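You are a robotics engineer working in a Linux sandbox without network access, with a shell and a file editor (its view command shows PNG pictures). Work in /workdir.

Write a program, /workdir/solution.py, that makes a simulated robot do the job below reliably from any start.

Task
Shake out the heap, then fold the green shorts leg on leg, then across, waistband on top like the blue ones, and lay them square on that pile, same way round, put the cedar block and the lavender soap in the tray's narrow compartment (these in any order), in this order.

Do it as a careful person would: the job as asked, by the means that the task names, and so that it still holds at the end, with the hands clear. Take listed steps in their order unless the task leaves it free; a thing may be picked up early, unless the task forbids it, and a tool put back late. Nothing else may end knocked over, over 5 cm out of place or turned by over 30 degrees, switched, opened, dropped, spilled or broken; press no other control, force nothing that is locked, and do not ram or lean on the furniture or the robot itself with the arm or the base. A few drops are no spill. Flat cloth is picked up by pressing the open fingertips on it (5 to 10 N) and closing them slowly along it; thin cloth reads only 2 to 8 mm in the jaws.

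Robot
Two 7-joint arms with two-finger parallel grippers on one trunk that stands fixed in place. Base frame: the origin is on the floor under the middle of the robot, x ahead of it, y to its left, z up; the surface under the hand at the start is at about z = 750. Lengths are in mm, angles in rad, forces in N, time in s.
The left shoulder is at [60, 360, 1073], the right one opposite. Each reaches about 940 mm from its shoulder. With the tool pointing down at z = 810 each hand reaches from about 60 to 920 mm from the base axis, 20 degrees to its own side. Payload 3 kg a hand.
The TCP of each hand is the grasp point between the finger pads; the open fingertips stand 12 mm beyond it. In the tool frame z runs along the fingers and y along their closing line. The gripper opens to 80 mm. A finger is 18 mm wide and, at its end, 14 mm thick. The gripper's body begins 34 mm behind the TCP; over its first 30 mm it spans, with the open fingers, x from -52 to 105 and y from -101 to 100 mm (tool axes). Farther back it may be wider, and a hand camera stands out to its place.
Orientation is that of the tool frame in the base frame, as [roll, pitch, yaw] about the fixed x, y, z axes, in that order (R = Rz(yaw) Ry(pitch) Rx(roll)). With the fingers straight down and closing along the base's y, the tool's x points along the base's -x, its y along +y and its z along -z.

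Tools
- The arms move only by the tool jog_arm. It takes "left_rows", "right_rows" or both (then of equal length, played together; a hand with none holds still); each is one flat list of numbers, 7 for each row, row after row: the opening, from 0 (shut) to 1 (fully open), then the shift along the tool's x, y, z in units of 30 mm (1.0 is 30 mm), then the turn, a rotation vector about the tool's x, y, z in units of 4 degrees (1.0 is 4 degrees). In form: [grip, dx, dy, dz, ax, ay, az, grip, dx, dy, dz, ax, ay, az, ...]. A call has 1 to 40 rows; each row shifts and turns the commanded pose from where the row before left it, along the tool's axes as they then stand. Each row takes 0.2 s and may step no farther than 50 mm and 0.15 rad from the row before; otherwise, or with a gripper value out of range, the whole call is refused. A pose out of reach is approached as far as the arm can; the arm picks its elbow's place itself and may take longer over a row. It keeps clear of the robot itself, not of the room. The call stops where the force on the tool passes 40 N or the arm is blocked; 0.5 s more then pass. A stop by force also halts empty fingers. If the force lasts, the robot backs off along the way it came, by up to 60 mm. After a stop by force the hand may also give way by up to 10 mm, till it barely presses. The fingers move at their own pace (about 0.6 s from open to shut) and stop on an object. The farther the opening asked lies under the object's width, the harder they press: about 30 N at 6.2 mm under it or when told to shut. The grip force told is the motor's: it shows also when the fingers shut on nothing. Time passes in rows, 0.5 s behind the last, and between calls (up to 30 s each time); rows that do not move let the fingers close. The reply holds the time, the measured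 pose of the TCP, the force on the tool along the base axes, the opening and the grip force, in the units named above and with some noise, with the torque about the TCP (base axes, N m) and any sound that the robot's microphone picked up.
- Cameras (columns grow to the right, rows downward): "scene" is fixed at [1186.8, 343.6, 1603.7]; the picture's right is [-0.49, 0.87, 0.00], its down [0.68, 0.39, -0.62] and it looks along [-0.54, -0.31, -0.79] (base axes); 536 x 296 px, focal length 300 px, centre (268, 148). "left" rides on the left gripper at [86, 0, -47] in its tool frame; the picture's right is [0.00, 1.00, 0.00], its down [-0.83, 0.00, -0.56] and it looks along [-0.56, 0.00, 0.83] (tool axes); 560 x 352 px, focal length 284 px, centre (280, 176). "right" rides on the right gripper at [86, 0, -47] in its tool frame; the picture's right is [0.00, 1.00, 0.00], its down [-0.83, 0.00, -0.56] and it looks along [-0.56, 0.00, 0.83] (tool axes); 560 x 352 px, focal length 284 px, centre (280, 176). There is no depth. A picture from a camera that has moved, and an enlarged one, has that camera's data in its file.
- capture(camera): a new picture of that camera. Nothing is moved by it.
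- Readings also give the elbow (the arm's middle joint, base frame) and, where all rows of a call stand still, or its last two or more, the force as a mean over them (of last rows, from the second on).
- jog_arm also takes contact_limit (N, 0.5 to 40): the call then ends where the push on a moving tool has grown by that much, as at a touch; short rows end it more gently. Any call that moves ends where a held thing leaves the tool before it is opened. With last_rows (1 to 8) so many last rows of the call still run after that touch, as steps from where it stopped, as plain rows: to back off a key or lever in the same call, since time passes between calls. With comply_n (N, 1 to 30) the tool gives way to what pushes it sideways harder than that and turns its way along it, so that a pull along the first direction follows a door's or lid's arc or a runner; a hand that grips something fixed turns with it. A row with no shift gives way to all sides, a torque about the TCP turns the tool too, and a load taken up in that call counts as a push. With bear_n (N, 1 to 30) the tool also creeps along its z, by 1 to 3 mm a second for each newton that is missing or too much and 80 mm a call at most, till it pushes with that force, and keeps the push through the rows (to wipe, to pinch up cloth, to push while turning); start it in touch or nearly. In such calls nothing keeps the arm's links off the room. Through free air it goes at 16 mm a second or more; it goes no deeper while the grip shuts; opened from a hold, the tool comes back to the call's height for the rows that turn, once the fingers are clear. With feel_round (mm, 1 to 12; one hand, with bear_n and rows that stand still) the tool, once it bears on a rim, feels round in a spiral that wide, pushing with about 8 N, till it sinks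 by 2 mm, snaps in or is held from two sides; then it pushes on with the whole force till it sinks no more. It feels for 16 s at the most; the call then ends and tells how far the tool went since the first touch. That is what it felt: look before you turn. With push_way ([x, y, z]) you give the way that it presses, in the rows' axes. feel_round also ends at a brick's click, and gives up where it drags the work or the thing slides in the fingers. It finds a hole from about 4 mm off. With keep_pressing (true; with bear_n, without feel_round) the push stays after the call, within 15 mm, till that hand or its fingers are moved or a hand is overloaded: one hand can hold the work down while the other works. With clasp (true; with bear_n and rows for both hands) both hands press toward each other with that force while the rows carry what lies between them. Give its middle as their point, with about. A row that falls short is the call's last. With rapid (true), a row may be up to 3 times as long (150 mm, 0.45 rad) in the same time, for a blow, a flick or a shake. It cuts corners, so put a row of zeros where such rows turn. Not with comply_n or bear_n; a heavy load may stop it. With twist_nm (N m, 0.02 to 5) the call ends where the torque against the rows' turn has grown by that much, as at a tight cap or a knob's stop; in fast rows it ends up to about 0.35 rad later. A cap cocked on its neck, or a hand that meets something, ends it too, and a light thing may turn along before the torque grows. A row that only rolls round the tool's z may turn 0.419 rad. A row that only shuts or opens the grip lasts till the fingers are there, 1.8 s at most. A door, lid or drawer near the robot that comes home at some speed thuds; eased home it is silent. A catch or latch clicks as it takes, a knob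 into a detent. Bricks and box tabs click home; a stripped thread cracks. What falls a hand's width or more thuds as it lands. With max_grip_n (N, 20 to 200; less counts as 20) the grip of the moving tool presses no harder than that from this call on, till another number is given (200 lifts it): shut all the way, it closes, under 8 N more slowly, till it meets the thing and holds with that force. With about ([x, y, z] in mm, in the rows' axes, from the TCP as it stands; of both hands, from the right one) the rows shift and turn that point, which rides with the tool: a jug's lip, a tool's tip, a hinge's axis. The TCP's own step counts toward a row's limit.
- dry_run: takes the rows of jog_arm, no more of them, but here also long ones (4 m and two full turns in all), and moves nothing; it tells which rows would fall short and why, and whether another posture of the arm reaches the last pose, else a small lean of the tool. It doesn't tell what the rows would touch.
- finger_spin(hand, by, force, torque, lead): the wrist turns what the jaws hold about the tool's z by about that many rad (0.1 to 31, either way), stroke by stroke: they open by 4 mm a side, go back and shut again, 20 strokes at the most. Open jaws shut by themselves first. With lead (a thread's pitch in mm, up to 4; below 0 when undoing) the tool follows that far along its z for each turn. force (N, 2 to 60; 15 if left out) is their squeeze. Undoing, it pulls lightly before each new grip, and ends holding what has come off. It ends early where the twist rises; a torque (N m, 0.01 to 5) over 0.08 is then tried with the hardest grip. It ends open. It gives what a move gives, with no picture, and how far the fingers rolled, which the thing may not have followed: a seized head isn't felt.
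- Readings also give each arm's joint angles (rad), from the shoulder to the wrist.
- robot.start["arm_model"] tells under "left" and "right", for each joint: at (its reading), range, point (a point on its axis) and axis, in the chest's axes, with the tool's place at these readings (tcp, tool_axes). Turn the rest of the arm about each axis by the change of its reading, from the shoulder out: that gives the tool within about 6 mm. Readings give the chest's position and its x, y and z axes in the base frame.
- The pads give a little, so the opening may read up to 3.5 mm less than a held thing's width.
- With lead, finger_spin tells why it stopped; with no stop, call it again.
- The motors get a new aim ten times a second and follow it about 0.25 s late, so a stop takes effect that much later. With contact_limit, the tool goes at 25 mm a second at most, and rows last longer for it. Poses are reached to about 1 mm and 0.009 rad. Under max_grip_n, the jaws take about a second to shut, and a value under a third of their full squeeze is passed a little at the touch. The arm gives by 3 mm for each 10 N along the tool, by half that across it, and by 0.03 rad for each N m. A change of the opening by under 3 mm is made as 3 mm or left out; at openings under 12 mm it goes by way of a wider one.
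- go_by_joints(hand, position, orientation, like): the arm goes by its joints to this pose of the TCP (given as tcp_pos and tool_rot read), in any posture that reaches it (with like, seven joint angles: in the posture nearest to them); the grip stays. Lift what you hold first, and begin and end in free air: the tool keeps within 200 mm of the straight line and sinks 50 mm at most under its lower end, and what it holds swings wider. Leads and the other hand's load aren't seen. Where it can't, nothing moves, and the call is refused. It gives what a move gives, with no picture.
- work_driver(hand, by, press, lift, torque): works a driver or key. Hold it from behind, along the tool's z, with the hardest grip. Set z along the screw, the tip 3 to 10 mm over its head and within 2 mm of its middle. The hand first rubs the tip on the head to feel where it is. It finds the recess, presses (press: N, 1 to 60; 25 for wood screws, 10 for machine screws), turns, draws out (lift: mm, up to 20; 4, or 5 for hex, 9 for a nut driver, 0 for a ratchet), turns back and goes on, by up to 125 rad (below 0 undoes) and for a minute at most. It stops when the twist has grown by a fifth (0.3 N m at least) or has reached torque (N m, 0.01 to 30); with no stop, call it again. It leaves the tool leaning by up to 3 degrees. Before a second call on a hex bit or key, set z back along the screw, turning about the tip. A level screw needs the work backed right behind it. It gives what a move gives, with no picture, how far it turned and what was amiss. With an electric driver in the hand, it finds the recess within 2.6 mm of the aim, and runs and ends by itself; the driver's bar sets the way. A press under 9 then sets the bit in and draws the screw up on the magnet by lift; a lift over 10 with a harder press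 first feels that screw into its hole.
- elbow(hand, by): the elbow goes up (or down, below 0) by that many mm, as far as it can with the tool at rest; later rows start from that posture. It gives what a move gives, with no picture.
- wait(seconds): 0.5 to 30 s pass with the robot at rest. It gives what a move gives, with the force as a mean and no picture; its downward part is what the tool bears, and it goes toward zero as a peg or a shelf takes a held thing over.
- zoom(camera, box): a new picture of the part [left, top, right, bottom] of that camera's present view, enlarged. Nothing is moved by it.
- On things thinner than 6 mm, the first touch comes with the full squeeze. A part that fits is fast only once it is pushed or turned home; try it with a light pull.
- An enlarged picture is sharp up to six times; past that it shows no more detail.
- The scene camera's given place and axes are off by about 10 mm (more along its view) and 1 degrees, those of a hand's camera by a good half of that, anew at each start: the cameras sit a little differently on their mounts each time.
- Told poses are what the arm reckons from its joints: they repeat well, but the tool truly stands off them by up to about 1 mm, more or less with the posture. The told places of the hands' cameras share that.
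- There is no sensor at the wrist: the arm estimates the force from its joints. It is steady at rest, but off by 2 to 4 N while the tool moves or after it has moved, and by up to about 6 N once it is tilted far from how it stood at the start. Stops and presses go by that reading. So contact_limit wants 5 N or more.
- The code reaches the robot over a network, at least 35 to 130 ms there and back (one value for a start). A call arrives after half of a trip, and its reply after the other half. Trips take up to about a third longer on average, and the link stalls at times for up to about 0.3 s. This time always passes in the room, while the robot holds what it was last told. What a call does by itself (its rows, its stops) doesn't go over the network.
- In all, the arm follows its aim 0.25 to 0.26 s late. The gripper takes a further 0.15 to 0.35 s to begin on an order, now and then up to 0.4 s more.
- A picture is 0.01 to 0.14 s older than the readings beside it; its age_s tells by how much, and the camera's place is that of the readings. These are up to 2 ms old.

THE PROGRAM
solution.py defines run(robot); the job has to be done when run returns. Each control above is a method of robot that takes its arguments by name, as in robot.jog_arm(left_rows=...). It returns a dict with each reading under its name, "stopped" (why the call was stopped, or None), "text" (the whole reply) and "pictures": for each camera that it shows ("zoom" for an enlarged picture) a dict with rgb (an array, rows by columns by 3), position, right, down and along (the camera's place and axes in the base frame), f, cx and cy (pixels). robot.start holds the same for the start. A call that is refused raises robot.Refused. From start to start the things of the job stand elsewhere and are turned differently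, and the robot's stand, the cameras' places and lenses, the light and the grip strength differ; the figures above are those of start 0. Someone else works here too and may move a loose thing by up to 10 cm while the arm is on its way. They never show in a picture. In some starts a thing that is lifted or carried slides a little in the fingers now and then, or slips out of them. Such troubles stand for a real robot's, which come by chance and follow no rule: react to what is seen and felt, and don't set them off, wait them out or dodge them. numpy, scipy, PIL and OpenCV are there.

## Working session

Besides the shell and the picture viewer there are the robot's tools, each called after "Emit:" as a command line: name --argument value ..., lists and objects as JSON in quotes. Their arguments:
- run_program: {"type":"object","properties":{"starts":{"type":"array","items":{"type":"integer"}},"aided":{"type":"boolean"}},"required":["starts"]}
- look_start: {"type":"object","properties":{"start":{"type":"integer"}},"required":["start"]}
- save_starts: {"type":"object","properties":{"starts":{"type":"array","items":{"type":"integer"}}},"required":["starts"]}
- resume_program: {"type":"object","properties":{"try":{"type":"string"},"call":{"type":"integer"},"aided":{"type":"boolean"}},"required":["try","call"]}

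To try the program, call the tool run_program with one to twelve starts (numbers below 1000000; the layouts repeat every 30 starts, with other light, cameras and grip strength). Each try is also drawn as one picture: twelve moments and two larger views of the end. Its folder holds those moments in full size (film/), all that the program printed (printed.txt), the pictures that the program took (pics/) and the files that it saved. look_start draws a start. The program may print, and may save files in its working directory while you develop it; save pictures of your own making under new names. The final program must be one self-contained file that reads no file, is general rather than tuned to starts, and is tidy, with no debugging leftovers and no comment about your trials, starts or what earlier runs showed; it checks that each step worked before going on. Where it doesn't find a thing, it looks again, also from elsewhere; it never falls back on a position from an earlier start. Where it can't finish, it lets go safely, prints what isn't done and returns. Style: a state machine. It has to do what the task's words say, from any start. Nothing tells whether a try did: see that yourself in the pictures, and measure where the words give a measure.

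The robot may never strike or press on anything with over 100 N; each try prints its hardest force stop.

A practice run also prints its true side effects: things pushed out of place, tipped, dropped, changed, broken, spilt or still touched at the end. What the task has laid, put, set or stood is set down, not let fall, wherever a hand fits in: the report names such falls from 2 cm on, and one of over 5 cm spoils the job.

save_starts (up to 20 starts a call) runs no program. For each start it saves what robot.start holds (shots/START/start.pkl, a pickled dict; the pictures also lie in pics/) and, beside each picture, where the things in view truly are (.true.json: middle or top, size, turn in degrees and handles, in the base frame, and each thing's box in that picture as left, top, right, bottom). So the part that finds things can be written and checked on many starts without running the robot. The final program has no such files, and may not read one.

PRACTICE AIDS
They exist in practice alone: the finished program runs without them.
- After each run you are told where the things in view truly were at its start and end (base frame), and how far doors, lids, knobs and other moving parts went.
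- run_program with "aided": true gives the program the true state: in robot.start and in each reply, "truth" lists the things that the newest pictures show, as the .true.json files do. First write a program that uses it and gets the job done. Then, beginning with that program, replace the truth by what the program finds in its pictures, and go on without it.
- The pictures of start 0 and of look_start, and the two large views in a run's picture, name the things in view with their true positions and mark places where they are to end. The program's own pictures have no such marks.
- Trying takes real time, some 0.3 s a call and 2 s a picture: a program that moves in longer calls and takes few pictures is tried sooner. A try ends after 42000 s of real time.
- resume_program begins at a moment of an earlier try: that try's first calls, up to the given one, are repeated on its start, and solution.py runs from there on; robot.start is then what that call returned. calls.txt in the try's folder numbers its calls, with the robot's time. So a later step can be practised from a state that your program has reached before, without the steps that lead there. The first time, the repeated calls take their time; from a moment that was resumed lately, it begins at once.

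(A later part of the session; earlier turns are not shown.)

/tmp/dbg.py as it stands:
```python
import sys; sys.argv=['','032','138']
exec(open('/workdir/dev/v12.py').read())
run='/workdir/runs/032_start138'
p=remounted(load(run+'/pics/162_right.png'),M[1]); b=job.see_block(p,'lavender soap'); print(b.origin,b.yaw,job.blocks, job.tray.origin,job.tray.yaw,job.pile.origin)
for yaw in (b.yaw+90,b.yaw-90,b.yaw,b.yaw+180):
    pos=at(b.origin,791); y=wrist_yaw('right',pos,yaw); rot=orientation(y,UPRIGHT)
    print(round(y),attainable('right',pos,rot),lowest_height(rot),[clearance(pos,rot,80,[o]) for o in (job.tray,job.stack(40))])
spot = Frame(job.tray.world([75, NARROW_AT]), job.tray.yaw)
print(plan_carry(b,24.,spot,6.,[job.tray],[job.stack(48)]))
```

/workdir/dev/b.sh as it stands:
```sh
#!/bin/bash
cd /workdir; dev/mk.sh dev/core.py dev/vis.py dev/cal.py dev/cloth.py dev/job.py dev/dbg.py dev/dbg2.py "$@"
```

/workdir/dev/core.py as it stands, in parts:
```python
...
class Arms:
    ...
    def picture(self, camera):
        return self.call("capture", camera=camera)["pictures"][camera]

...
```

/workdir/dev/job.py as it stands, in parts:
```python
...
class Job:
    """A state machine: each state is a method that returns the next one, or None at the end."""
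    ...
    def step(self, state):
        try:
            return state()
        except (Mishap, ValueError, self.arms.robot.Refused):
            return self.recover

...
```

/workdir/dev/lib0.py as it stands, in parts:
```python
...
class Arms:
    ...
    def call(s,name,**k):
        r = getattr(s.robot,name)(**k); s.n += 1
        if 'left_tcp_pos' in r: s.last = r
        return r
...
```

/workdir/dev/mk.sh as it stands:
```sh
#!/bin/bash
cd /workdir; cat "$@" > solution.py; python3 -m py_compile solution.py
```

View /tmp/ends034.png

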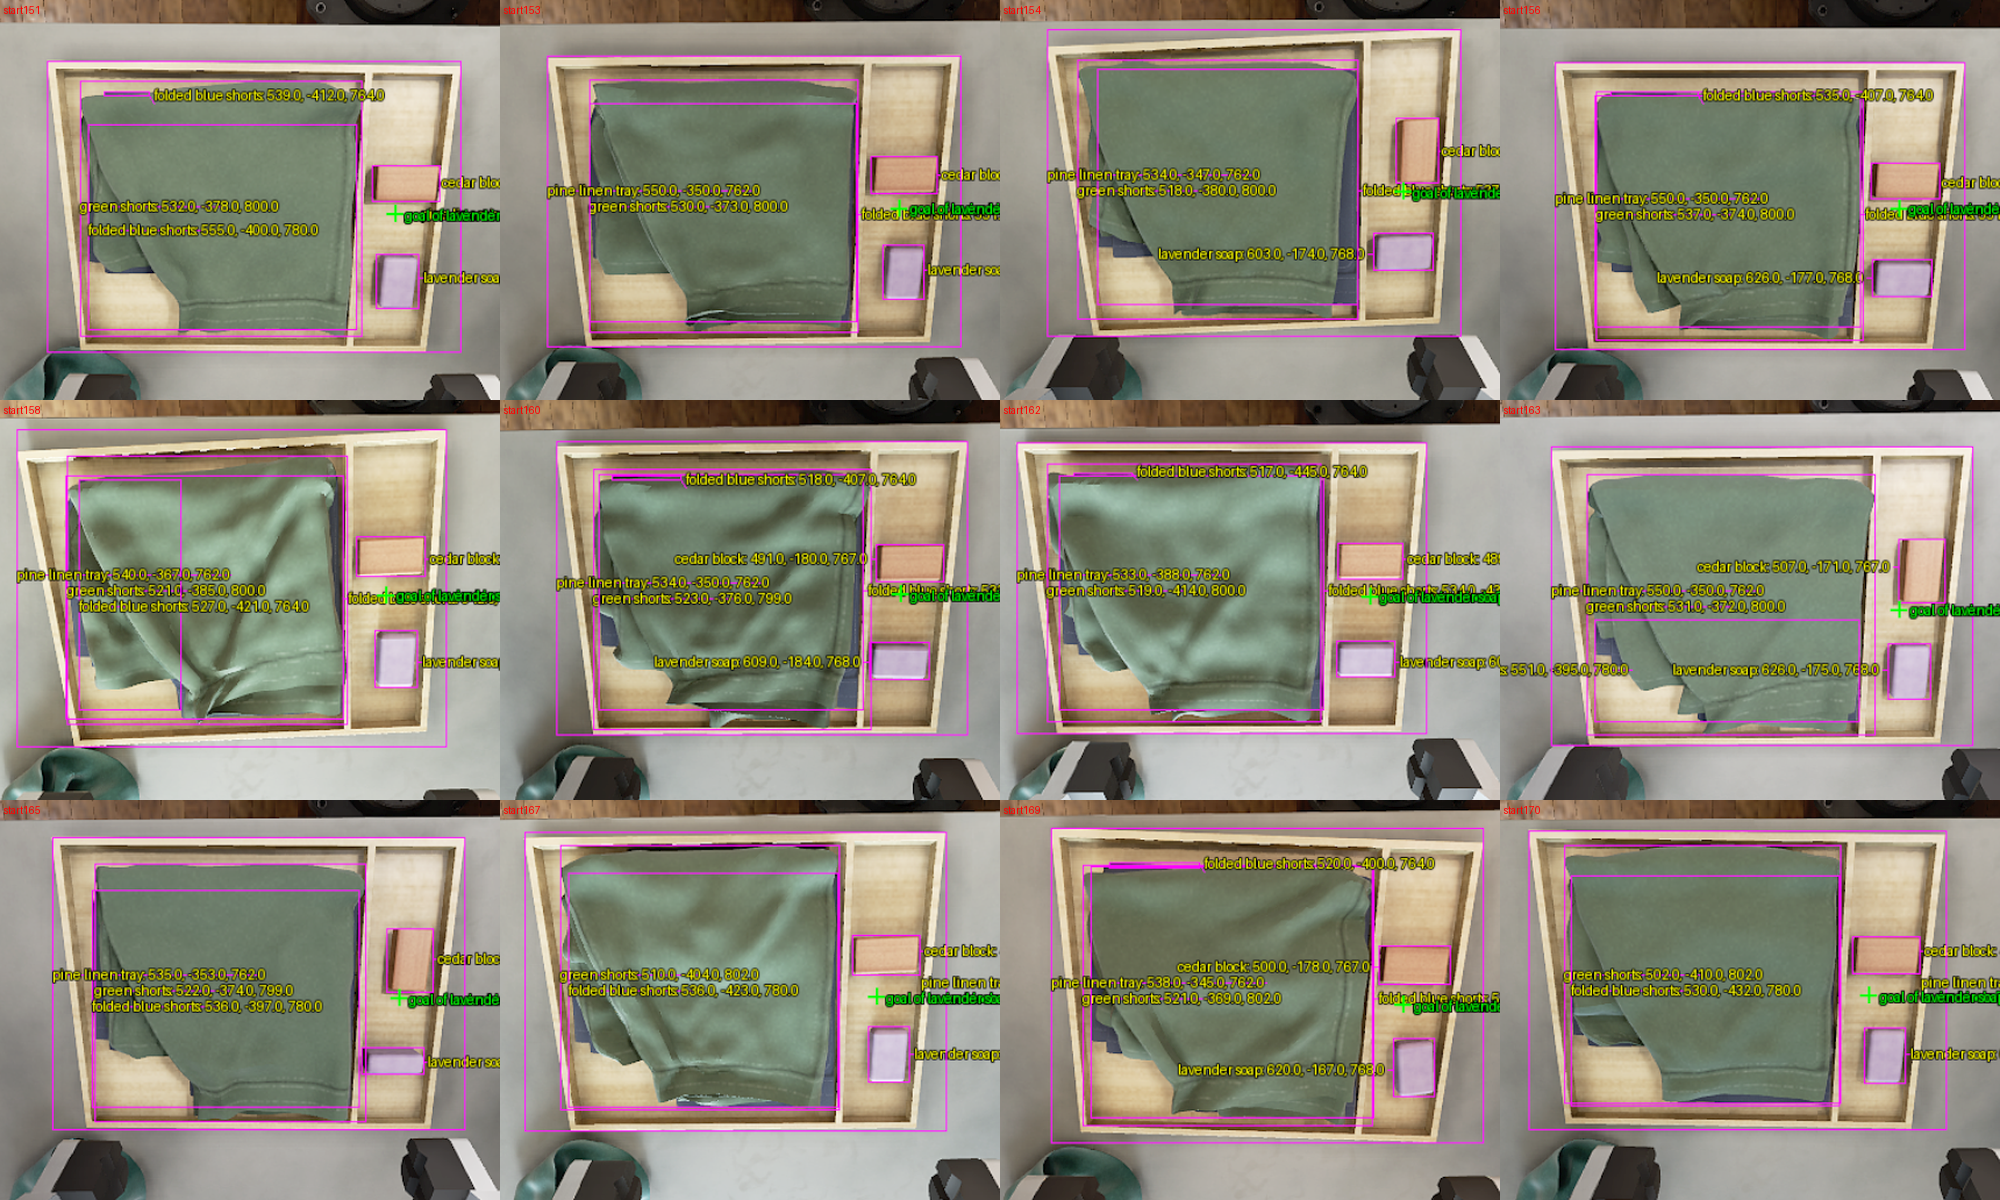

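View /workdir/runs/034_start165/film.png

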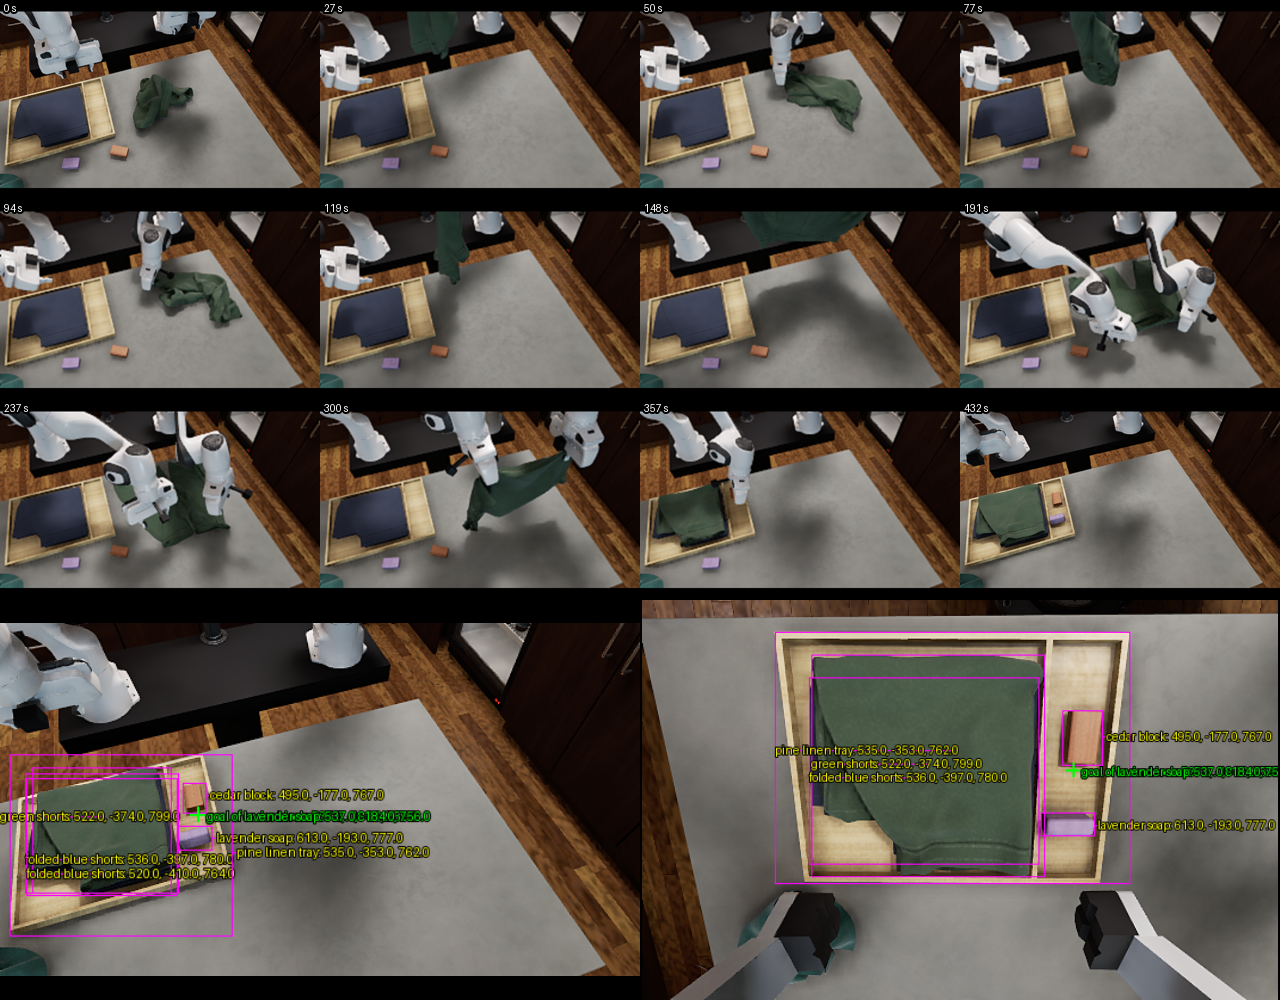

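```bash
cd /workdir; cat > dev/e21.py <<'E'

def run(robot):
    job=Job(robot)
    if robot.start.get('clock',0)<1: job.step(job.survey); return
    _pickle.dump(dict(robot.start),open('start.pkl','wb'))
    job.arms.tag='look_soap'; job.arms.picture('right')
    print([t for t in job.arms.last.get('truth',[]) if 'soap' in t['name']])
    job.arms.call('zoom',camera='scene',box=[100,110,220,200])
E
dev/b.sh dev/e21.py
```

```text
(no output)
```

Emit:
run_program --starts '[165]' --aided true

```text
start 165: the program ran to its end; ended at 7 s after 9 calls; force stops 0; side effects: none; picture: runs/035_start165/film.png
truly, at the start (base frame, mm): green shorts middle [584.0, 103.0, 781.0], its own corners (two of the hem, then the upper outer ends) [[630.0, 62.0, 751.0], [610.0, 169.0, 751.0], [600.0, 181.0, 783.0], [690.0, 105.0, 752.0]], the middle of its top edge [550.0, 183.0, 807.0], 22% lying open; cedar block middle [789.0, -136.0, 761.0], turned -120.0 degrees; tray's narrow compartment top [537.0, -184.0, 756.0], turned -91.0 degrees; lavender soap middle [775.0, -329.0, 762.0], turned -107.0 degrees; folded blue shorts middle [536.0, -397.0, 780.0], turned -90.0 degrees; pine linen tray middle [535.0, -353.0, 762.0], turned -91.0 degrees; folded blue shorts middle [520.0, -410.0, 764.0], turned -91.0 degrees
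truly, at the end (base frame, mm): green shorts middle [584.0, 103.0, 781.0], its own corners (two of the hem, then the upper outer ends) [[630.0, 62.0, 751.0], [610.0, 169.0, 751.0], [600.0, 181.0, 783.0], [690.0, 105.0, 752.0]], the middle of its top edge [550.0, 183.0, 807.0], 22% lying open; cedar block middle [789.0, -136.0, 761.0], turned -120.0 degrees; tray's narrow compartment top [537.0, -184.0, 756.0], turned -91.0 degrees; lavender soap middle [775.0, -329.0, 762.0], turned -107.0 degrees; folded blue shorts middle [536.0, -397.0, 780.0], turned -90.0 degrees; folded blue shorts middle [520.0, -410.0, 764.0], turned -91.0 degrees; pine linen tray middle [535.0, -353.0, 762.0], turned -91.0 degrees
```

Emit:
resume_program --try "034_start165" --call 187 --aided true

```text
start 165: the program ran to its end; ended at 411 s after 2 calls; force stops 0; side effects: none; picture: runs/036_start165/film.png
truly, at the start (base frame, mm): green shorts middle [584.0, 103.0, 781.0], its own corners (two of the hem, then the upper outer ends) [[630.0, 62.0, 751.0], [610.0, 169.0, 751.0], [600.0, 181.0, 783.0], [690.0, 105.0, 752.0]], the middle of its top edge [550.0, 183.0, 807.0], 22% lying open; cedar block middle [789.0, -136.0, 761.0], turned -120.0 degrees; tray's narrow compartment top [537.0, -184.0, 756.0], turned -91.0 degrees; lavender soap middle [775.0, -329.0, 762.0], turned -107.0 degrees; folded blue shorts middle [536.0, -397.0, 780.0], turned -90.0 degrees; pine linen tray middle [535.0, -353.0, 762.0], turned -91.0 degrees; folded blue shorts middle [520.0, -410.0, 764.0], turned -91.0 degrees
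truly, at the end (base frame, mm): green shorts middle [522.0, -374.0, 799.0], its own corners (two of the hem, then the upper outer ends) [[560.0, -514.0, 792.0], [595.0, -511.0, 798.0], [677.0, -429.0, 795.0], [672.0, -414.0, 815.0]], the middle of its top edge [674.0, -248.0, 804.0], 29% lying open; cedar block middle [495.0, -177.0, 767.0], turned 178.0 degrees; tray's narrow compartment top [537.0, -184.0, 756.0], turned -91.0 degrees; lavender soap middle [614.0, -179.0, 777.0], turned 90.0 degrees; pine linen tray middle [535.0, -353.0, 762.0], turned -91.0 degrees; folded blue shorts middle [536.0, -397.0, 780.0], turned -90.0 degrees; folded blue shorts middle [520.0, -410.0, 764.0], turned -91.0 degrees
[{'name': 'lavender soap', 'centre': [614.0, -179.0, 777.0], 'size': [66.0, 42.0, 24.0], 'yaw': 90.0, 'tilt': 90, 'foot_top_z': [756.0, 798.0]}]
```

```bash
cd /workdir; cp dev/clean_B.py solution.py; ls -d runs/03[5-9]*; grep ROOM runs/035_start165/log.txt; ls runs/036*/ runs/036*/pics | tail -30
```

```text
runs/035_start165
runs/036_start165
ROOM {'mount': {'left': [0.967, -0.742, -8.212, -0.021, -0.262, -0.078], 'right': [1.728, 5.446, -13.055, -0.064, -0.307, 0.305]}, 'near': 340.0, 'left': 502.0, 'tray': [537.3, -353.5, -0.39], 'pile': [669.4, -241.8, -0.66], 'blocks': {'cedar block': [791.9, -141.3, 60.0], 'lavender soap': [778.2, -328.2, 73.4]}}
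runs/036_start165/:
calls.txt
film
film.png
log.txt
p001.pkl
p002.pkl
pics
printed.txt
solution.py
start.pkl

runs/036_start165/pics:
226_right.json
226_right.png
227_zoom.json
227_zoom.png
```

Emit:
run_program --starts '[172,174,175,177,178,179,180,182,189,194,198,203]'

```text
start 172: the program ran to its end; ended at 435 s after 193 calls; force stops 0; side effects: none; picture: runs/037_start172/film.png
truly, at the start (base frame, mm): green shorts middle [576.0, 117.0, 781.0], its own corners (two of the hem, then the upper outer ends) [[530.0, 158.0, 751.0], [550.0, 50.0, 751.0], [561.0, 39.0, 783.0], [470.0, 115.0, 752.0]], the middle of its top edge [610.0, 37.0, 807.0], 22% lying open; cedar block middle [787.0, -214.0, 761.0], turned -126.0 degrees; tray's narrow compartment top [556.0, -183.0, 756.0], turned -92.0 degrees; lavender soap middle [780.0, -330.0, 762.0], turned -127.0 degrees; pine linen tray middle [551.0, -352.0, 762.0], turned -92.0 degrees; folded blue shorts middle [551.0, -397.0, 780.0], turned -91.0 degrees; folded blue shorts middle [534.0, -409.0, 764.0], turned -92.0 degrees
truly, at the end (base frame, mm): green shorts middle [527.0, -377.0, 801.0], its own corners (two of the hem, then the upper outer ends) [[551.0, -503.0, 790.0], [593.0, -518.0, 794.0], [633.0, -423.0, 789.0], [676.0, -439.0, 797.0]], the middle of its top edge [678.0, -266.0, 809.0], 29% lying open; cedar block middle [512.0, -185.0, 767.0], turned -91.0 degrees; tray's narrow compartment top [555.0, -183.0, 756.0], turned -92.0 degrees; lavender soap middle [630.0, -178.0, 768.0], turned -7.0 degrees; folded blue shorts middle [551.0, -397.0, 780.0], turned -91.0 degrees; folded blue shorts middle [534.0, -409.0, 764.0], turned -92.0 degrees;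 pine linen tray middle [551.0, -352.0, 762.0], turned -92.0 degrees
The job is done.

start 174: the program ran to its end; ended at 313 s after 149 calls; force stops 1, the hardest at 40 N; side effects: none; picture: runs/037_start174/film.png
truly, at the start (base frame, mm): green shorts middle [576.0, 117.0, 781.0], its own corners (two of the hem, then the upper outer ends) [[530.0, 158.0, 751.0], [550.0, 50.0, 751.0], [561.0, 39.0, 783.0], [470.0, 115.0, 752.0]], the middle of its top edge [610.0, 37.0, 807.0], 22% lying open; cedar block middle [771.0, -189.0, 761.0], turned -83.0 degrees; tray's narrow compartment top [541.0, -185.0, 756.0], turned -91.0 degrees; lavender soap middle [756.0, -288.0, 762.0], turned -105.0 degrees; folded blue shorts middle [538.0, -398.0, 780.0], turned -90.0 degrees; pine linen tray middle [537.0, -354.0, 762.0], turned -91.0 degrees; folded blue shorts middle [521.0, -410.0, 764.0], turned -92.0 degrees
truly, at the end (base frame, mm): green shorts middle [514.0, -377.0, 801.0], its own corners (two of the hem, then the upper outer ends) [[553.0, -525.0, 790.0], [585.0, -521.0, 796.0], [655.0, -437.0, 791.0], [648.0, -426.0, 815.0]], the middle of its top edge [663.0, -258.0, 803.0], 28% lying open; cedar block middle [495.0, -181.0, 767.0], turned -91.0 degrees; tray's narrow compartment top [541.0, -185.0, 756.0], turned -91.0 degrees; lavender soap middle [617.0, -172.0, 768.0], turned -2.0 degrees; folded blue shorts middle [538.0, -398.0, 780.0], turned -90.0 degrees; folded blue shorts middle [521.0, -410.0, 764.0], turned -92.0 degrees; pine linen tray middle [537.0, -354.0, 762.0], turned -91.0 degrees
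The job is done.

start 175: the program ran to its end; ended at 416 s after 197 calls; force stops 1, the hardest at 40 N; side effects: none; picture: runs/037_start175/film.png
truly, at the start (base frame, mm): green shorts middle [586.0, 105.0, 781.0], its own corners (two of the hem, then the upper outer ends) [[633.0, 90.0, 751.0], [623.0, 212.0, 751.0], [514.0, 225.0, 755.0], [488.0, 66.0, 752.0]], the middle of its top edge [561.0, 175.0, 751.0], 19% lying open; cedar block middle [770.0, -147.0, 761.0], turned -107.0 degrees; tray's narrow compartment top [550.0, -181.0, 756.0], turned -90.0 degrees; lavender soap middle [766.0, -262.0, 762.0], turned -97.0 degrees; folded blue shorts middle [551.0, -395.0, 780.0], turned -89.0 degrees; pine linen tray middle [550.0, -350.0, 762.0], turned -90.0 degrees; folded blue shorts middle [535.0, -407.0, 764.0], turned -91.0 degrees
truly, at the end (base frame, mm): green shorts middle [527.0, -378.0, 800.0], its own corners (two of the hem, then the upper outer ends) [[554.0, -513.0, 790.0], [596.0, -495.0, 815.0], [651.0, -394.0, 789.0], [675.0, -450.0, 800.0]], the middle of its top edge [673.0, -274.0, 822.0], 28% lying open; cedar block middle [504.0, -178.0, 767.0], turned -90.0 degrees; tray's narrow compartment top [550.0, -181.0, 756.0], turned -90.0 degrees; lavender soap middle [625.0, -168.0, 768.0], turned 179.0 degrees; folded blue shorts middle [551.0, -395.0, 780.0], turned -89.0 degrees; folded blue shorts middle [535.0, -407.0, 764.0], turned -91.0 degrees; pine linen tray middle [550.0, -350.0, 762.0], turned -90.0 degrees
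The job is done.

start 177: the program ran to its end; ended at 269 s after 128 calls; force stops 0; side effects: none; picture: runs/037_start177/film.png
truly, at the start (base frame, mm): green shorts middle [586.0, 105.0, 781.0], its own corners (two of the hem, then the upper outer ends) [[633.0, 90.0, 751.0], [623.0, 212.0, 751.0], [514.0, 225.0, 755.0], [488.0, 66.0, 752.0]], the middle of its top edge [561.0, 175.0, 751.0], 19% lying open; cedar block middle [798.0, -174.0, 761.0], turned -105.0 degrees; tray's narrow compartment top [541.0, -184.0, 756.0], turned -92.0 degrees; lavender soap middle [766.0, -308.0, 762.0], turned -92.0 degrees; folded blue shorts middle [534.0, -397.0, 780.0], turned -91.0 degrees; pine linen tray middle [534.0, -353.0, 762.0], turned -92.0 degrees; folded blue shorts middle [517.0, -408.0, 764.0], turned -93.0 degrees
truly, at the end (base frame, mm): green shorts middle [520.0, -374.0, 799.0], its own corners (two of the hem, then the upper outer ends) [[599.0, -516.0, 796.0], [531.0, -514.0, 789.0], [667.0, -436.0, 817.0], [659.0, -410.0, 790.0]], the middle of its top edge [674.0, -266.0, 815.0], 30% lying open; cedar block middle [498.0, -182.0, 767.0], turned 87.0 degrees; tray's narrow compartment top [542.0, -184.0, 756.0], turned -92.0 degrees; lavender soap middle [616.0, -179.0, 768.0], turned 178.0 degrees; folded blue shorts middle [534.0, -397.0, 780.0], turned -91.0 degrees; folded blue shorts middle [517.0, -408.0, 764.0], turned -93.0 degrees; pine linen tray middle [535.0, -353.0, 762.0], turned -92.0 degrees
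The job is done.

start 178: the program ran to its end; ended at 289 s after 131 calls; force stops 0; side effects: none; picture: runs/037_start178/film.png
truly, at the start (base frame, mm): green shorts middle [586.0, 105.0, 781.0], its own corners (two of the hem, then the upper outer ends) [[633.0, 90.0, 751.0], [623.0, 212.0, 751.0], [514.0, 225.0, 755.0], [488.0, 66.0, 752.0]], the middle of its top edge [561.0, 175.0, 751.0], 19% lying open; cedar block middle [740.0, -138.0, 761.0], turned -93.0 degrees; tray's narrow compartment top [530.0, -176.0, 756.0], turned -90.0 degrees; lavender soap middle [774.0, -282.0, 762.0], turned -85.0 degrees; pine linen tray middle [529.0, -345.0, 762.0], turned -90.0 degrees; folded blue shorts middle [530.0, -390.0, 780.0], turned -90.0 degrees; folded blue shorts middle [513.0, -402.0, 764.0], turned -91.0 degrees
truly, at the end (base frame, mm): green shorts middle [517.0, -376.0, 799.0], its own corners (two of the hem, then the upper outer ends) [[598.0, -490.0, 820.0], [577.0, -508.0, 790.0], [663.0, -447.0, 807.0], [679.0, -413.0, 797.0]], the middle of its top edge [669.0, -266.0, 815.0], 29% lying open; cedar block middle [486.0, -167.0, 767.0], turned 179.0 degrees; tray's narrow compartment top [530.0, -176.0, 756.0], turned -90.0 degrees; lavender soap middle [605.0, -168.0, 768.0], turned 180.0 degrees; folded blue shorts middle [530.0, -390.0, 780.0], turned -90.0 degrees; folded blue shorts middle [513.0, -402.0, 764.0], turned -91.0 degrees; pine linen tray middle [529.0, -345.0, 762.0], turned -90.0 degrees
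The job is done.

start 179: the program ran to its end; ended at 353 s after 160 calls; force stops 0; side effects: none; picture: runs/037_start179/film.png
truly, at the start (base frame, mm): green shorts middle [584.0, 103.0, 781.0], its own corners (two of the hem, then the upper outer ends) [[630.0, 62.0, 751.0], [610.0, 169.0, 751.0], [599.0, 181.0, 783.0], [690.0, 105.0, 752.0]], the middle of its top edge [550.0, 183.0, 807.0], 22% lying open; cedar block middle [781.0, -178.0, 761.0], turned -109.0 degrees; tray's narrow compartment top [548.0, -179.0, 756.0], turned -91.0 degrees; lavender soap middle [775.0, -280.0, 762.0], turned -89.0 degrees; folded blue shorts middle [545.0, -393.0, 780.0], turned -90.0 degrees; pine linen tray middle [545.0, -348.0, 762.0], turned -91.0 degrees; folded blue shorts middle [528.0, -405.0, 764.0], turned -92.0 degrees
truly, at the end (base frame, mm): green shorts middle [529.0, -378.0, 799.0], its own corners (two of the hem, then the upper outer ends) [[541.0, -507.0, 798.0], [609.0, -511.0, 798.0], [671.0, -433.0, 790.0], [675.0, -445.0, 814.0]], the middle of its top edge [680.0, -274.0, 812.0], 29% lying open; cedar block middle [504.0, -176.0, 767.0], turned -90.0 degrees; tray's narrow compartment top [548.0, -179.0, 756.0], turned -91.0 degrees; lavender soap middle [623.0, -172.0, 768.0], turned 179.0 degrees; folded blue shorts middle [545.0, -393.0, 780.0], turned -90.0 degrees; folded blue shorts middle [528.0, -405.0, 764.0], turned -92.0 degrees; pine linen tray middle [545.0, -348.0, 762.0], turned -91.0 degrees
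The job is done.

start 180: the program ran to its end; ended at 270 s after 139 calls; force stops 0; side effects: none; picture: runs/037_start180/film.png
truly, at the start (base frame, mm): green shorts middle [586.0, 105.0, 781.0], its own corners (two of the hem, then the upper outer ends) [[633.0, 90.0, 751.0], [623.0, 212.0, 751.0], [514.0, 225.0, 755.0], [488.0, 66.0, 752.0]], the middle of its top edge [561.0, 175.0, 751.0], 19% lying open; cedar block middle [776.0, -200.0, 761.0], turned -108.0 degrees; tray's narrow compartment top [552.0, -178.0, 756.0], turned -92.0 degrees; lavender soap middle [777.0, -335.0, 762.0], turned -93.0 degrees; folded blue shorts middle [545.0, -392.0, 780.0], turned -92.0 degrees; pine linen tray middle [545.0, -347.0, 762.0], turned -92.0 degrees; folded blue shorts middle [527.0, -402.0, 764.0], turned -93.0 degrees
truly, at the end (base frame, mm): green shorts middle [526.0, -368.0, 799.0], its own corners (two of the hem, then the upper outer ends) [[567.0, -522.0, 789.0], [594.0, -521.0, 808.0], [679.0, -413.0, 792.0], [670.0, -438.0, 805.0]], the middle of its top edge [677.0, -262.0, 822.0], 30% lying open; cedar block middle [510.0, -172.0, 767.0], turned -93.0 degrees; tray's narrow compartment top [552.0, -178.0, 756.0], turned -92.0 degrees; lavender soap middle [629.0, -173.0, 768.0], turned 177.0 degrees; folded blue shorts middle [545.0, -392.0, 780.0], turned -92.0 degrees; folded blue shorts middle [527.0, -402.0, 764.0], turned -93.0 degrees; pine linen tray middle [545.0, -347.0, 762.0], turned -92.0 degrees
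The job is done.

start 182: the program ran to its end; ended at 279 s after 127 calls; force stops 0; side effects: none; picture: runs/037_start182/film.png
truly, at the start (base frame, mm): green shorts middle [574.0, 115.0, 781.0], its own corners (two of the hem, then the upper outer ends) [[527.0, 129.0, 751.0], [537.0, 7.0, 751.0], [646.0, -6.0, 755.0], [672.0, 154.0, 752.0]], the middle of its top edge [599.0, 44.0, 751.0], 19% lying open; cedar block middle [770.0, -140.0, 761.0], turned -85.0 degrees; tray's narrow compartment top [545.0, -226.0, 756.0], turned -91.0 degrees; lavender soap middle [772.0, -308.0, 762.0], turned -61.0 degrees; folded blue shorts middle [544.0, -440.0, 780.0], turned -90.0 degrees; pine linen tray middle [543.0, -395.0, 762.0], turned -91.0 degrees; folded blue shorts middle [527.0, -452.0, 764.0], turned -91.0 degrees
truly, at the end (base frame, mm): green shorts middle [533.0, -418.0, 798.0], its own corners (two of the hem, then the upper outer ends) [[589.0, -565.0, 790.0], [640.0, -557.0, 794.0], [664.0, -493.0, 792.0], [679.0, -456.0, 806.0]], the middle of its top edge [675.0, -304.0, 791.0], 29% lying open; cedar block middle [502.0, -225.0, 767.0], turned -90.0 degrees; tray's narrow compartment top [545.0, -226.0, 756.0], turned -91.0 degrees; lavender soap middle [621.0, -219.0, 768.0], turned 9.0 degrees; folded blue shorts middle [544.0, -440.0, 780.0], turned -90.0 degrees; folded blue shorts middle [527.0, -452.0, 764.0], turned -91.0 degrees; pine linen tray middle [543.0, -395.0, 762.0], turned -91.0 degrees
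The job is done.

start 189: the program ran to its end; ended at 565 s after 256 calls; force stops 0; side effects: none; picture: runs/037_start189/film.png
truly, at the start (base frame, mm): green shorts middle [586.0, 105.0, 781.0], its own corners (two of the hem, then the upper outer ends) [[633.0, 90.0, 751.0], [623.0, 212.0, 751.0], [514.0, 225.0, 755.0], [488.0, 66.0, 752.0]], the middle of its top edge [561.0, 175.0, 751.0], 19% lying open; cedar block middle [798.0, -137.0, 761.0], turned -70.0 degrees; tray's narrow compartment top [543.0, -224.0, 756.0], turned -93.0 degrees; lavender soap middle [784.0, -300.0, 762.0], turned -84.0 degrees; pine linen tray middle [536.0, -393.0, 762.0], turned -93.0 degrees; folded blue shorts middle [535.0, -438.0, 780.0], turned -92.0 degrees; folded blue shorts middle [518.0, -448.0, 764.0], turned -93.0 degrees
truly, at the end (base frame, mm): green shorts middle [522.0, -413.0, 800.0], its own corners (two of the hem, then the upper outer ends) [[560.0, -541.0, 790.0], [612.0, -545.0, 804.0], [655.0, -460.0, 790.0], [663.0, -469.0, 806.0]], the middle of its top edge [672.0, -302.0, 808.0], 28% lying open; cedar block middle [497.0, -219.0, 767.0], turned -92.0 degrees; tray's narrow compartment top [543.0, -224.0, 756.0], turned -93.0 degrees; lavender soap middle [618.0, -218.0, 768.0], turned -2.0 degrees; folded blue shorts middle [535.0, -438.0, 780.0], turned -92.0 degrees; folded blue shorts middle [518.0, -448.0, 764.0], turned -93.0 degrees; pine linen tray middle [536.0, -393.0, 762.0], turned -93.0 degrees
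The job is done.

start 194: the program ran to its end; ended at 735 s after 307 calls; force stops 0; side effects: none; picture: runs/037_start194/film.png
truly, at the start (base frame, mm): green shorts middle [576.0, 117.0, 781.0], its own corners (two of the hem, then the upper outer ends) [[530.0, 158.0, 751.0], [550.0, 50.0, 751.0], [561.0, 39.0, 783.0], [470.0, 115.0, 752.0]], the middle of its top edge [610.0, 37.0, 807.0], 22% lying open; cedar block middle [786.0, -152.0, 761.0], turned -102.0 degrees; tray's narrow compartment top [540.0, -220.0, 756.0], turned -89.0 degrees; lavender soap middle [782.0, -263.0, 762.0], turned -94.0 degrees; folded blue shorts middle [545.0, -434.0, 780.0], turned -88.0 degrees; pine linen tray middle [543.0, -389.0, 762.0], turned -89.0 degrees; folded blue shorts middle [529.0, -444.0, 764.0], turned -90.0 degrees
truly, at the end (base frame, mm): green shorts middle [531.0, -412.0, 800.0], its own corners (two of the hem, then the upper outer ends) [[576.0, -538.0, 789.0], [619.0, -532.0, 814.0], [681.0, -459.0, 789.0], [679.0, -473.0, 814.0]], the middle of its top edge [671.0, -306.0, 823.0], 29% lying open; cedar block middle [497.0, -215.0, 767.0], turned 1.0 degrees; tray's narrow compartment top [540.0, -220.0, 756.0], turned -89.0 degrees; lavender soap middle [617.0, -213.0, 768.0], turned 0.0 degrees; folded blue shorts middle [545.0, -434.0, 780.0], turned -88.0 degrees; folded blue shorts middle [529.0, -444.0, 764.0], turned -90.0 degrees; pine linen tray middle [543.0, -389.0, 762.0], turned -89.0 degrees
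The job is done.

start 198: the program ran to its end; ended at 398 s after 202 calls; force stops 0; side effects: none; picture: runs/037_start198/film.png
truly, at the start (base frame, mm): green shorts middle [574.0, 115.0, 781.0], its own corners (two of the hem, then the upper outer ends) [[527.0, 129.0, 751.0], [537.0, 7.0, 751.0], [646.0, -6.0, 755.0], [672.0, 154.0, 752.0]], the middle of its top edge [599.0, 44.0, 751.0], 19% lying open; cedar block middle [776.0, -199.0, 761.0], turned -95.0 degrees; tray's narrow compartment top [547.0, -181.0, 756.0], turned -93.0 degrees; lavender soap middle [778.0, -317.0, 762.0], turned -93.0 degrees; folded blue shorts middle [537.0, -394.0, 780.0], turned -92.0 degrees; pine linen tray middle [538.0, -349.0, 762.0], turned -93.0 degrees; folded blue shorts middle [520.0, -403.0, 764.0], turned -94.0 degrees
truly, at the end (base frame, mm): green shorts middle [528.0, -371.0, 801.0], its own corners (two of the hem, then the upper outer ends) [[610.0, -478.0, 792.0], [552.0, -513.0, 789.0], [673.0, -442.0, 803.0], [660.0, -424.0, 791.0]], the middle of its top edge [687.0, -278.0, 787.0], 29% lying open; cedar block middle [497.0, -178.0, 767.0], turned -92.0 degrees; tray's narrow compartment top [546.0, -181.0, 756.0], turned -93.0 degrees; lavender soap middle [617.0, -182.0, 768.0], turned -92.0 degrees; folded blue shorts middle [537.0, -394.0, 780.0], turned -92.0 degrees; folded blue shorts middle [520.0, -403.0, 764.0], turned -94.0 degrees; pine linen tray middle [538.0, -349.0, 762.0], turned -93.0 degrees
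The job is done.

start 203: the program ran to its end; ended at 254 s after 117 calls; force stops 0; side effects: none; picture: runs/037_start203/film.png
truly, at the start (base frame, mm): green shorts middle [626.0, 67.0, 781.0], its own corners (two of the hem, then the upper outer ends) [[580.0, 108.0, 751.0], [600.0, 0.0, 751.0], [611.0, -11.0, 783.0], [520.0, 65.0, 752.0]], the middle of its top edge [660.0, -13.0, 807.0], 22% lying open; cedar block middle [845.0, -204.0, 761.0], turned -75.0 degrees; tray's narrow compartment top [587.0, -238.0, 756.0], turned -91.0 degrees; lavender soap middle [836.0, -369.0, 762.0], turned -101.0 degrees; folded blue shorts middle [586.0, -452.0, 780.0], turned -90.0 degrees; pine linen tray middle [585.0, -407.0, 762.0], turned -91.0 degrees; folded blue shorts middle [569.0, -464.0, 764.0], turned -91.0 degrees
truly, at the end (base frame, mm): green shorts middle [572.0, -430.0, 799.0], its own corners (two of the hem, then the upper outer ends) [[652.0, -581.0, 800.0], [610.0, -551.0, 790.0], [720.0, -488.0, 811.0], [708.0, -508.0, 796.0]], the middle of its top edge [726.0, -331.0, 789.0], 29% lying open; cedar block middle [543.0, -233.0, 767.0], turned -90.0 degrees; tray's narrow compartment top [587.0, -238.0, 756.0], turned -91.0 degrees; lavender soap middle [663.0, -237.0, 768.0], turned 89.0 degrees; folded blue shorts middle [586.0, -452.0, 780.0], turned -90.0 degrees; pine linen tray middle [585.0, -407.0, 762.0], turned -91.0 degrees; folded blue shorts middle [569.0, -464.0, 764.0], turned -91.0 degrees
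The job is done.
```

```bash
cd /workdir; cmp solution.py dev/clean_B.py && echo same; python3 dev/v11.py 037
```

```text
same
start172 202 lo[ -8. -11.] hi[-4. -4.] size[4. 7.] gap 4.1 yaw 1.7 over 8 area 0.978 blue 1.012
start174 152 lo[-7. -5.] hi[-6. -6.] size[ 2. -2.] gap 4.6 yaw 0.9 over 4 area 0.959 blue 0.989
start175 203 lo[-4. -1.] hi[ -2. -11.] size[ 2. -9.] gap 5.2 yaw -0.9 over 2 area 0.943 blue 0.979
start177 126 lo[ -1. -12.] hi[10. -3.] size[11.  9.] gap 4.3 yaw 1.3 over 11 area 1.006 blue 1.010
start178 130 lo[-1.  0.] hi[ 14. -11.] size[ 14. -12.] gap 5.3 yaw -0.9 over 9 area 0.975 blue 0.994
start179 154 lo[-1.  0.] hi[ 4. -8.] size[ 5. -8.] gap 5.0 yaw 0.5 over 4 area 0.963 blue 0.989
start180 119 lo[-9. -4.] hi[ 4. -5.] size[12. -1.] gap 2.1 yaw 0.1 over 7 area 1.004 blue 1.010
start182 115 lo[6. 5.] hi[ 6. -7.] size[  0. -12.] gap 6.6 yaw 0.9 over 6 area 0.954 blue 0.991
start189 168 lo[ 0. 17.] hi[ 9. -1.] size[  9. -17.] gap 7.2 yaw 0.7 over 5 area 0.937 blue 0.985
start189 268 lo[3. 9.] hi[ 5. -2.] size[  2. -11.] gap 6.3 yaw 2.7 over 2 area 0.935 blue 0.985
start194 126 lo[-7. 11.] hi[16. -3.] size[ 23. -14.] gap 5.9 yaw 0.8 over 14 area 0.971 blue 0.993
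start194 226 lo[ 8. -5.] hi[28.  2.] size[20.  7.] gap 5.6 yaw 4.7 over 11 area 0.985 blue 0.993
start194 323 lo[0. 2.] hi[ 7. -3.] size[ 7. -5.] gap 5.1 yaw 0.7 over 3 area 0.968 blue 0.993
start198 185_right.png none
start198 199 lo[5. 2.] hi[14. -3.] size[ 9. -5.] gap 4.4 yaw 0.5 over 6 area 0.976 blue 0.975
start203 114 lo[2. 3.] hi[ 5. -3.] size[ 2. -6.] gap 5.4 yaw -0.9 over 2 area 0.961 blue 0.977
```

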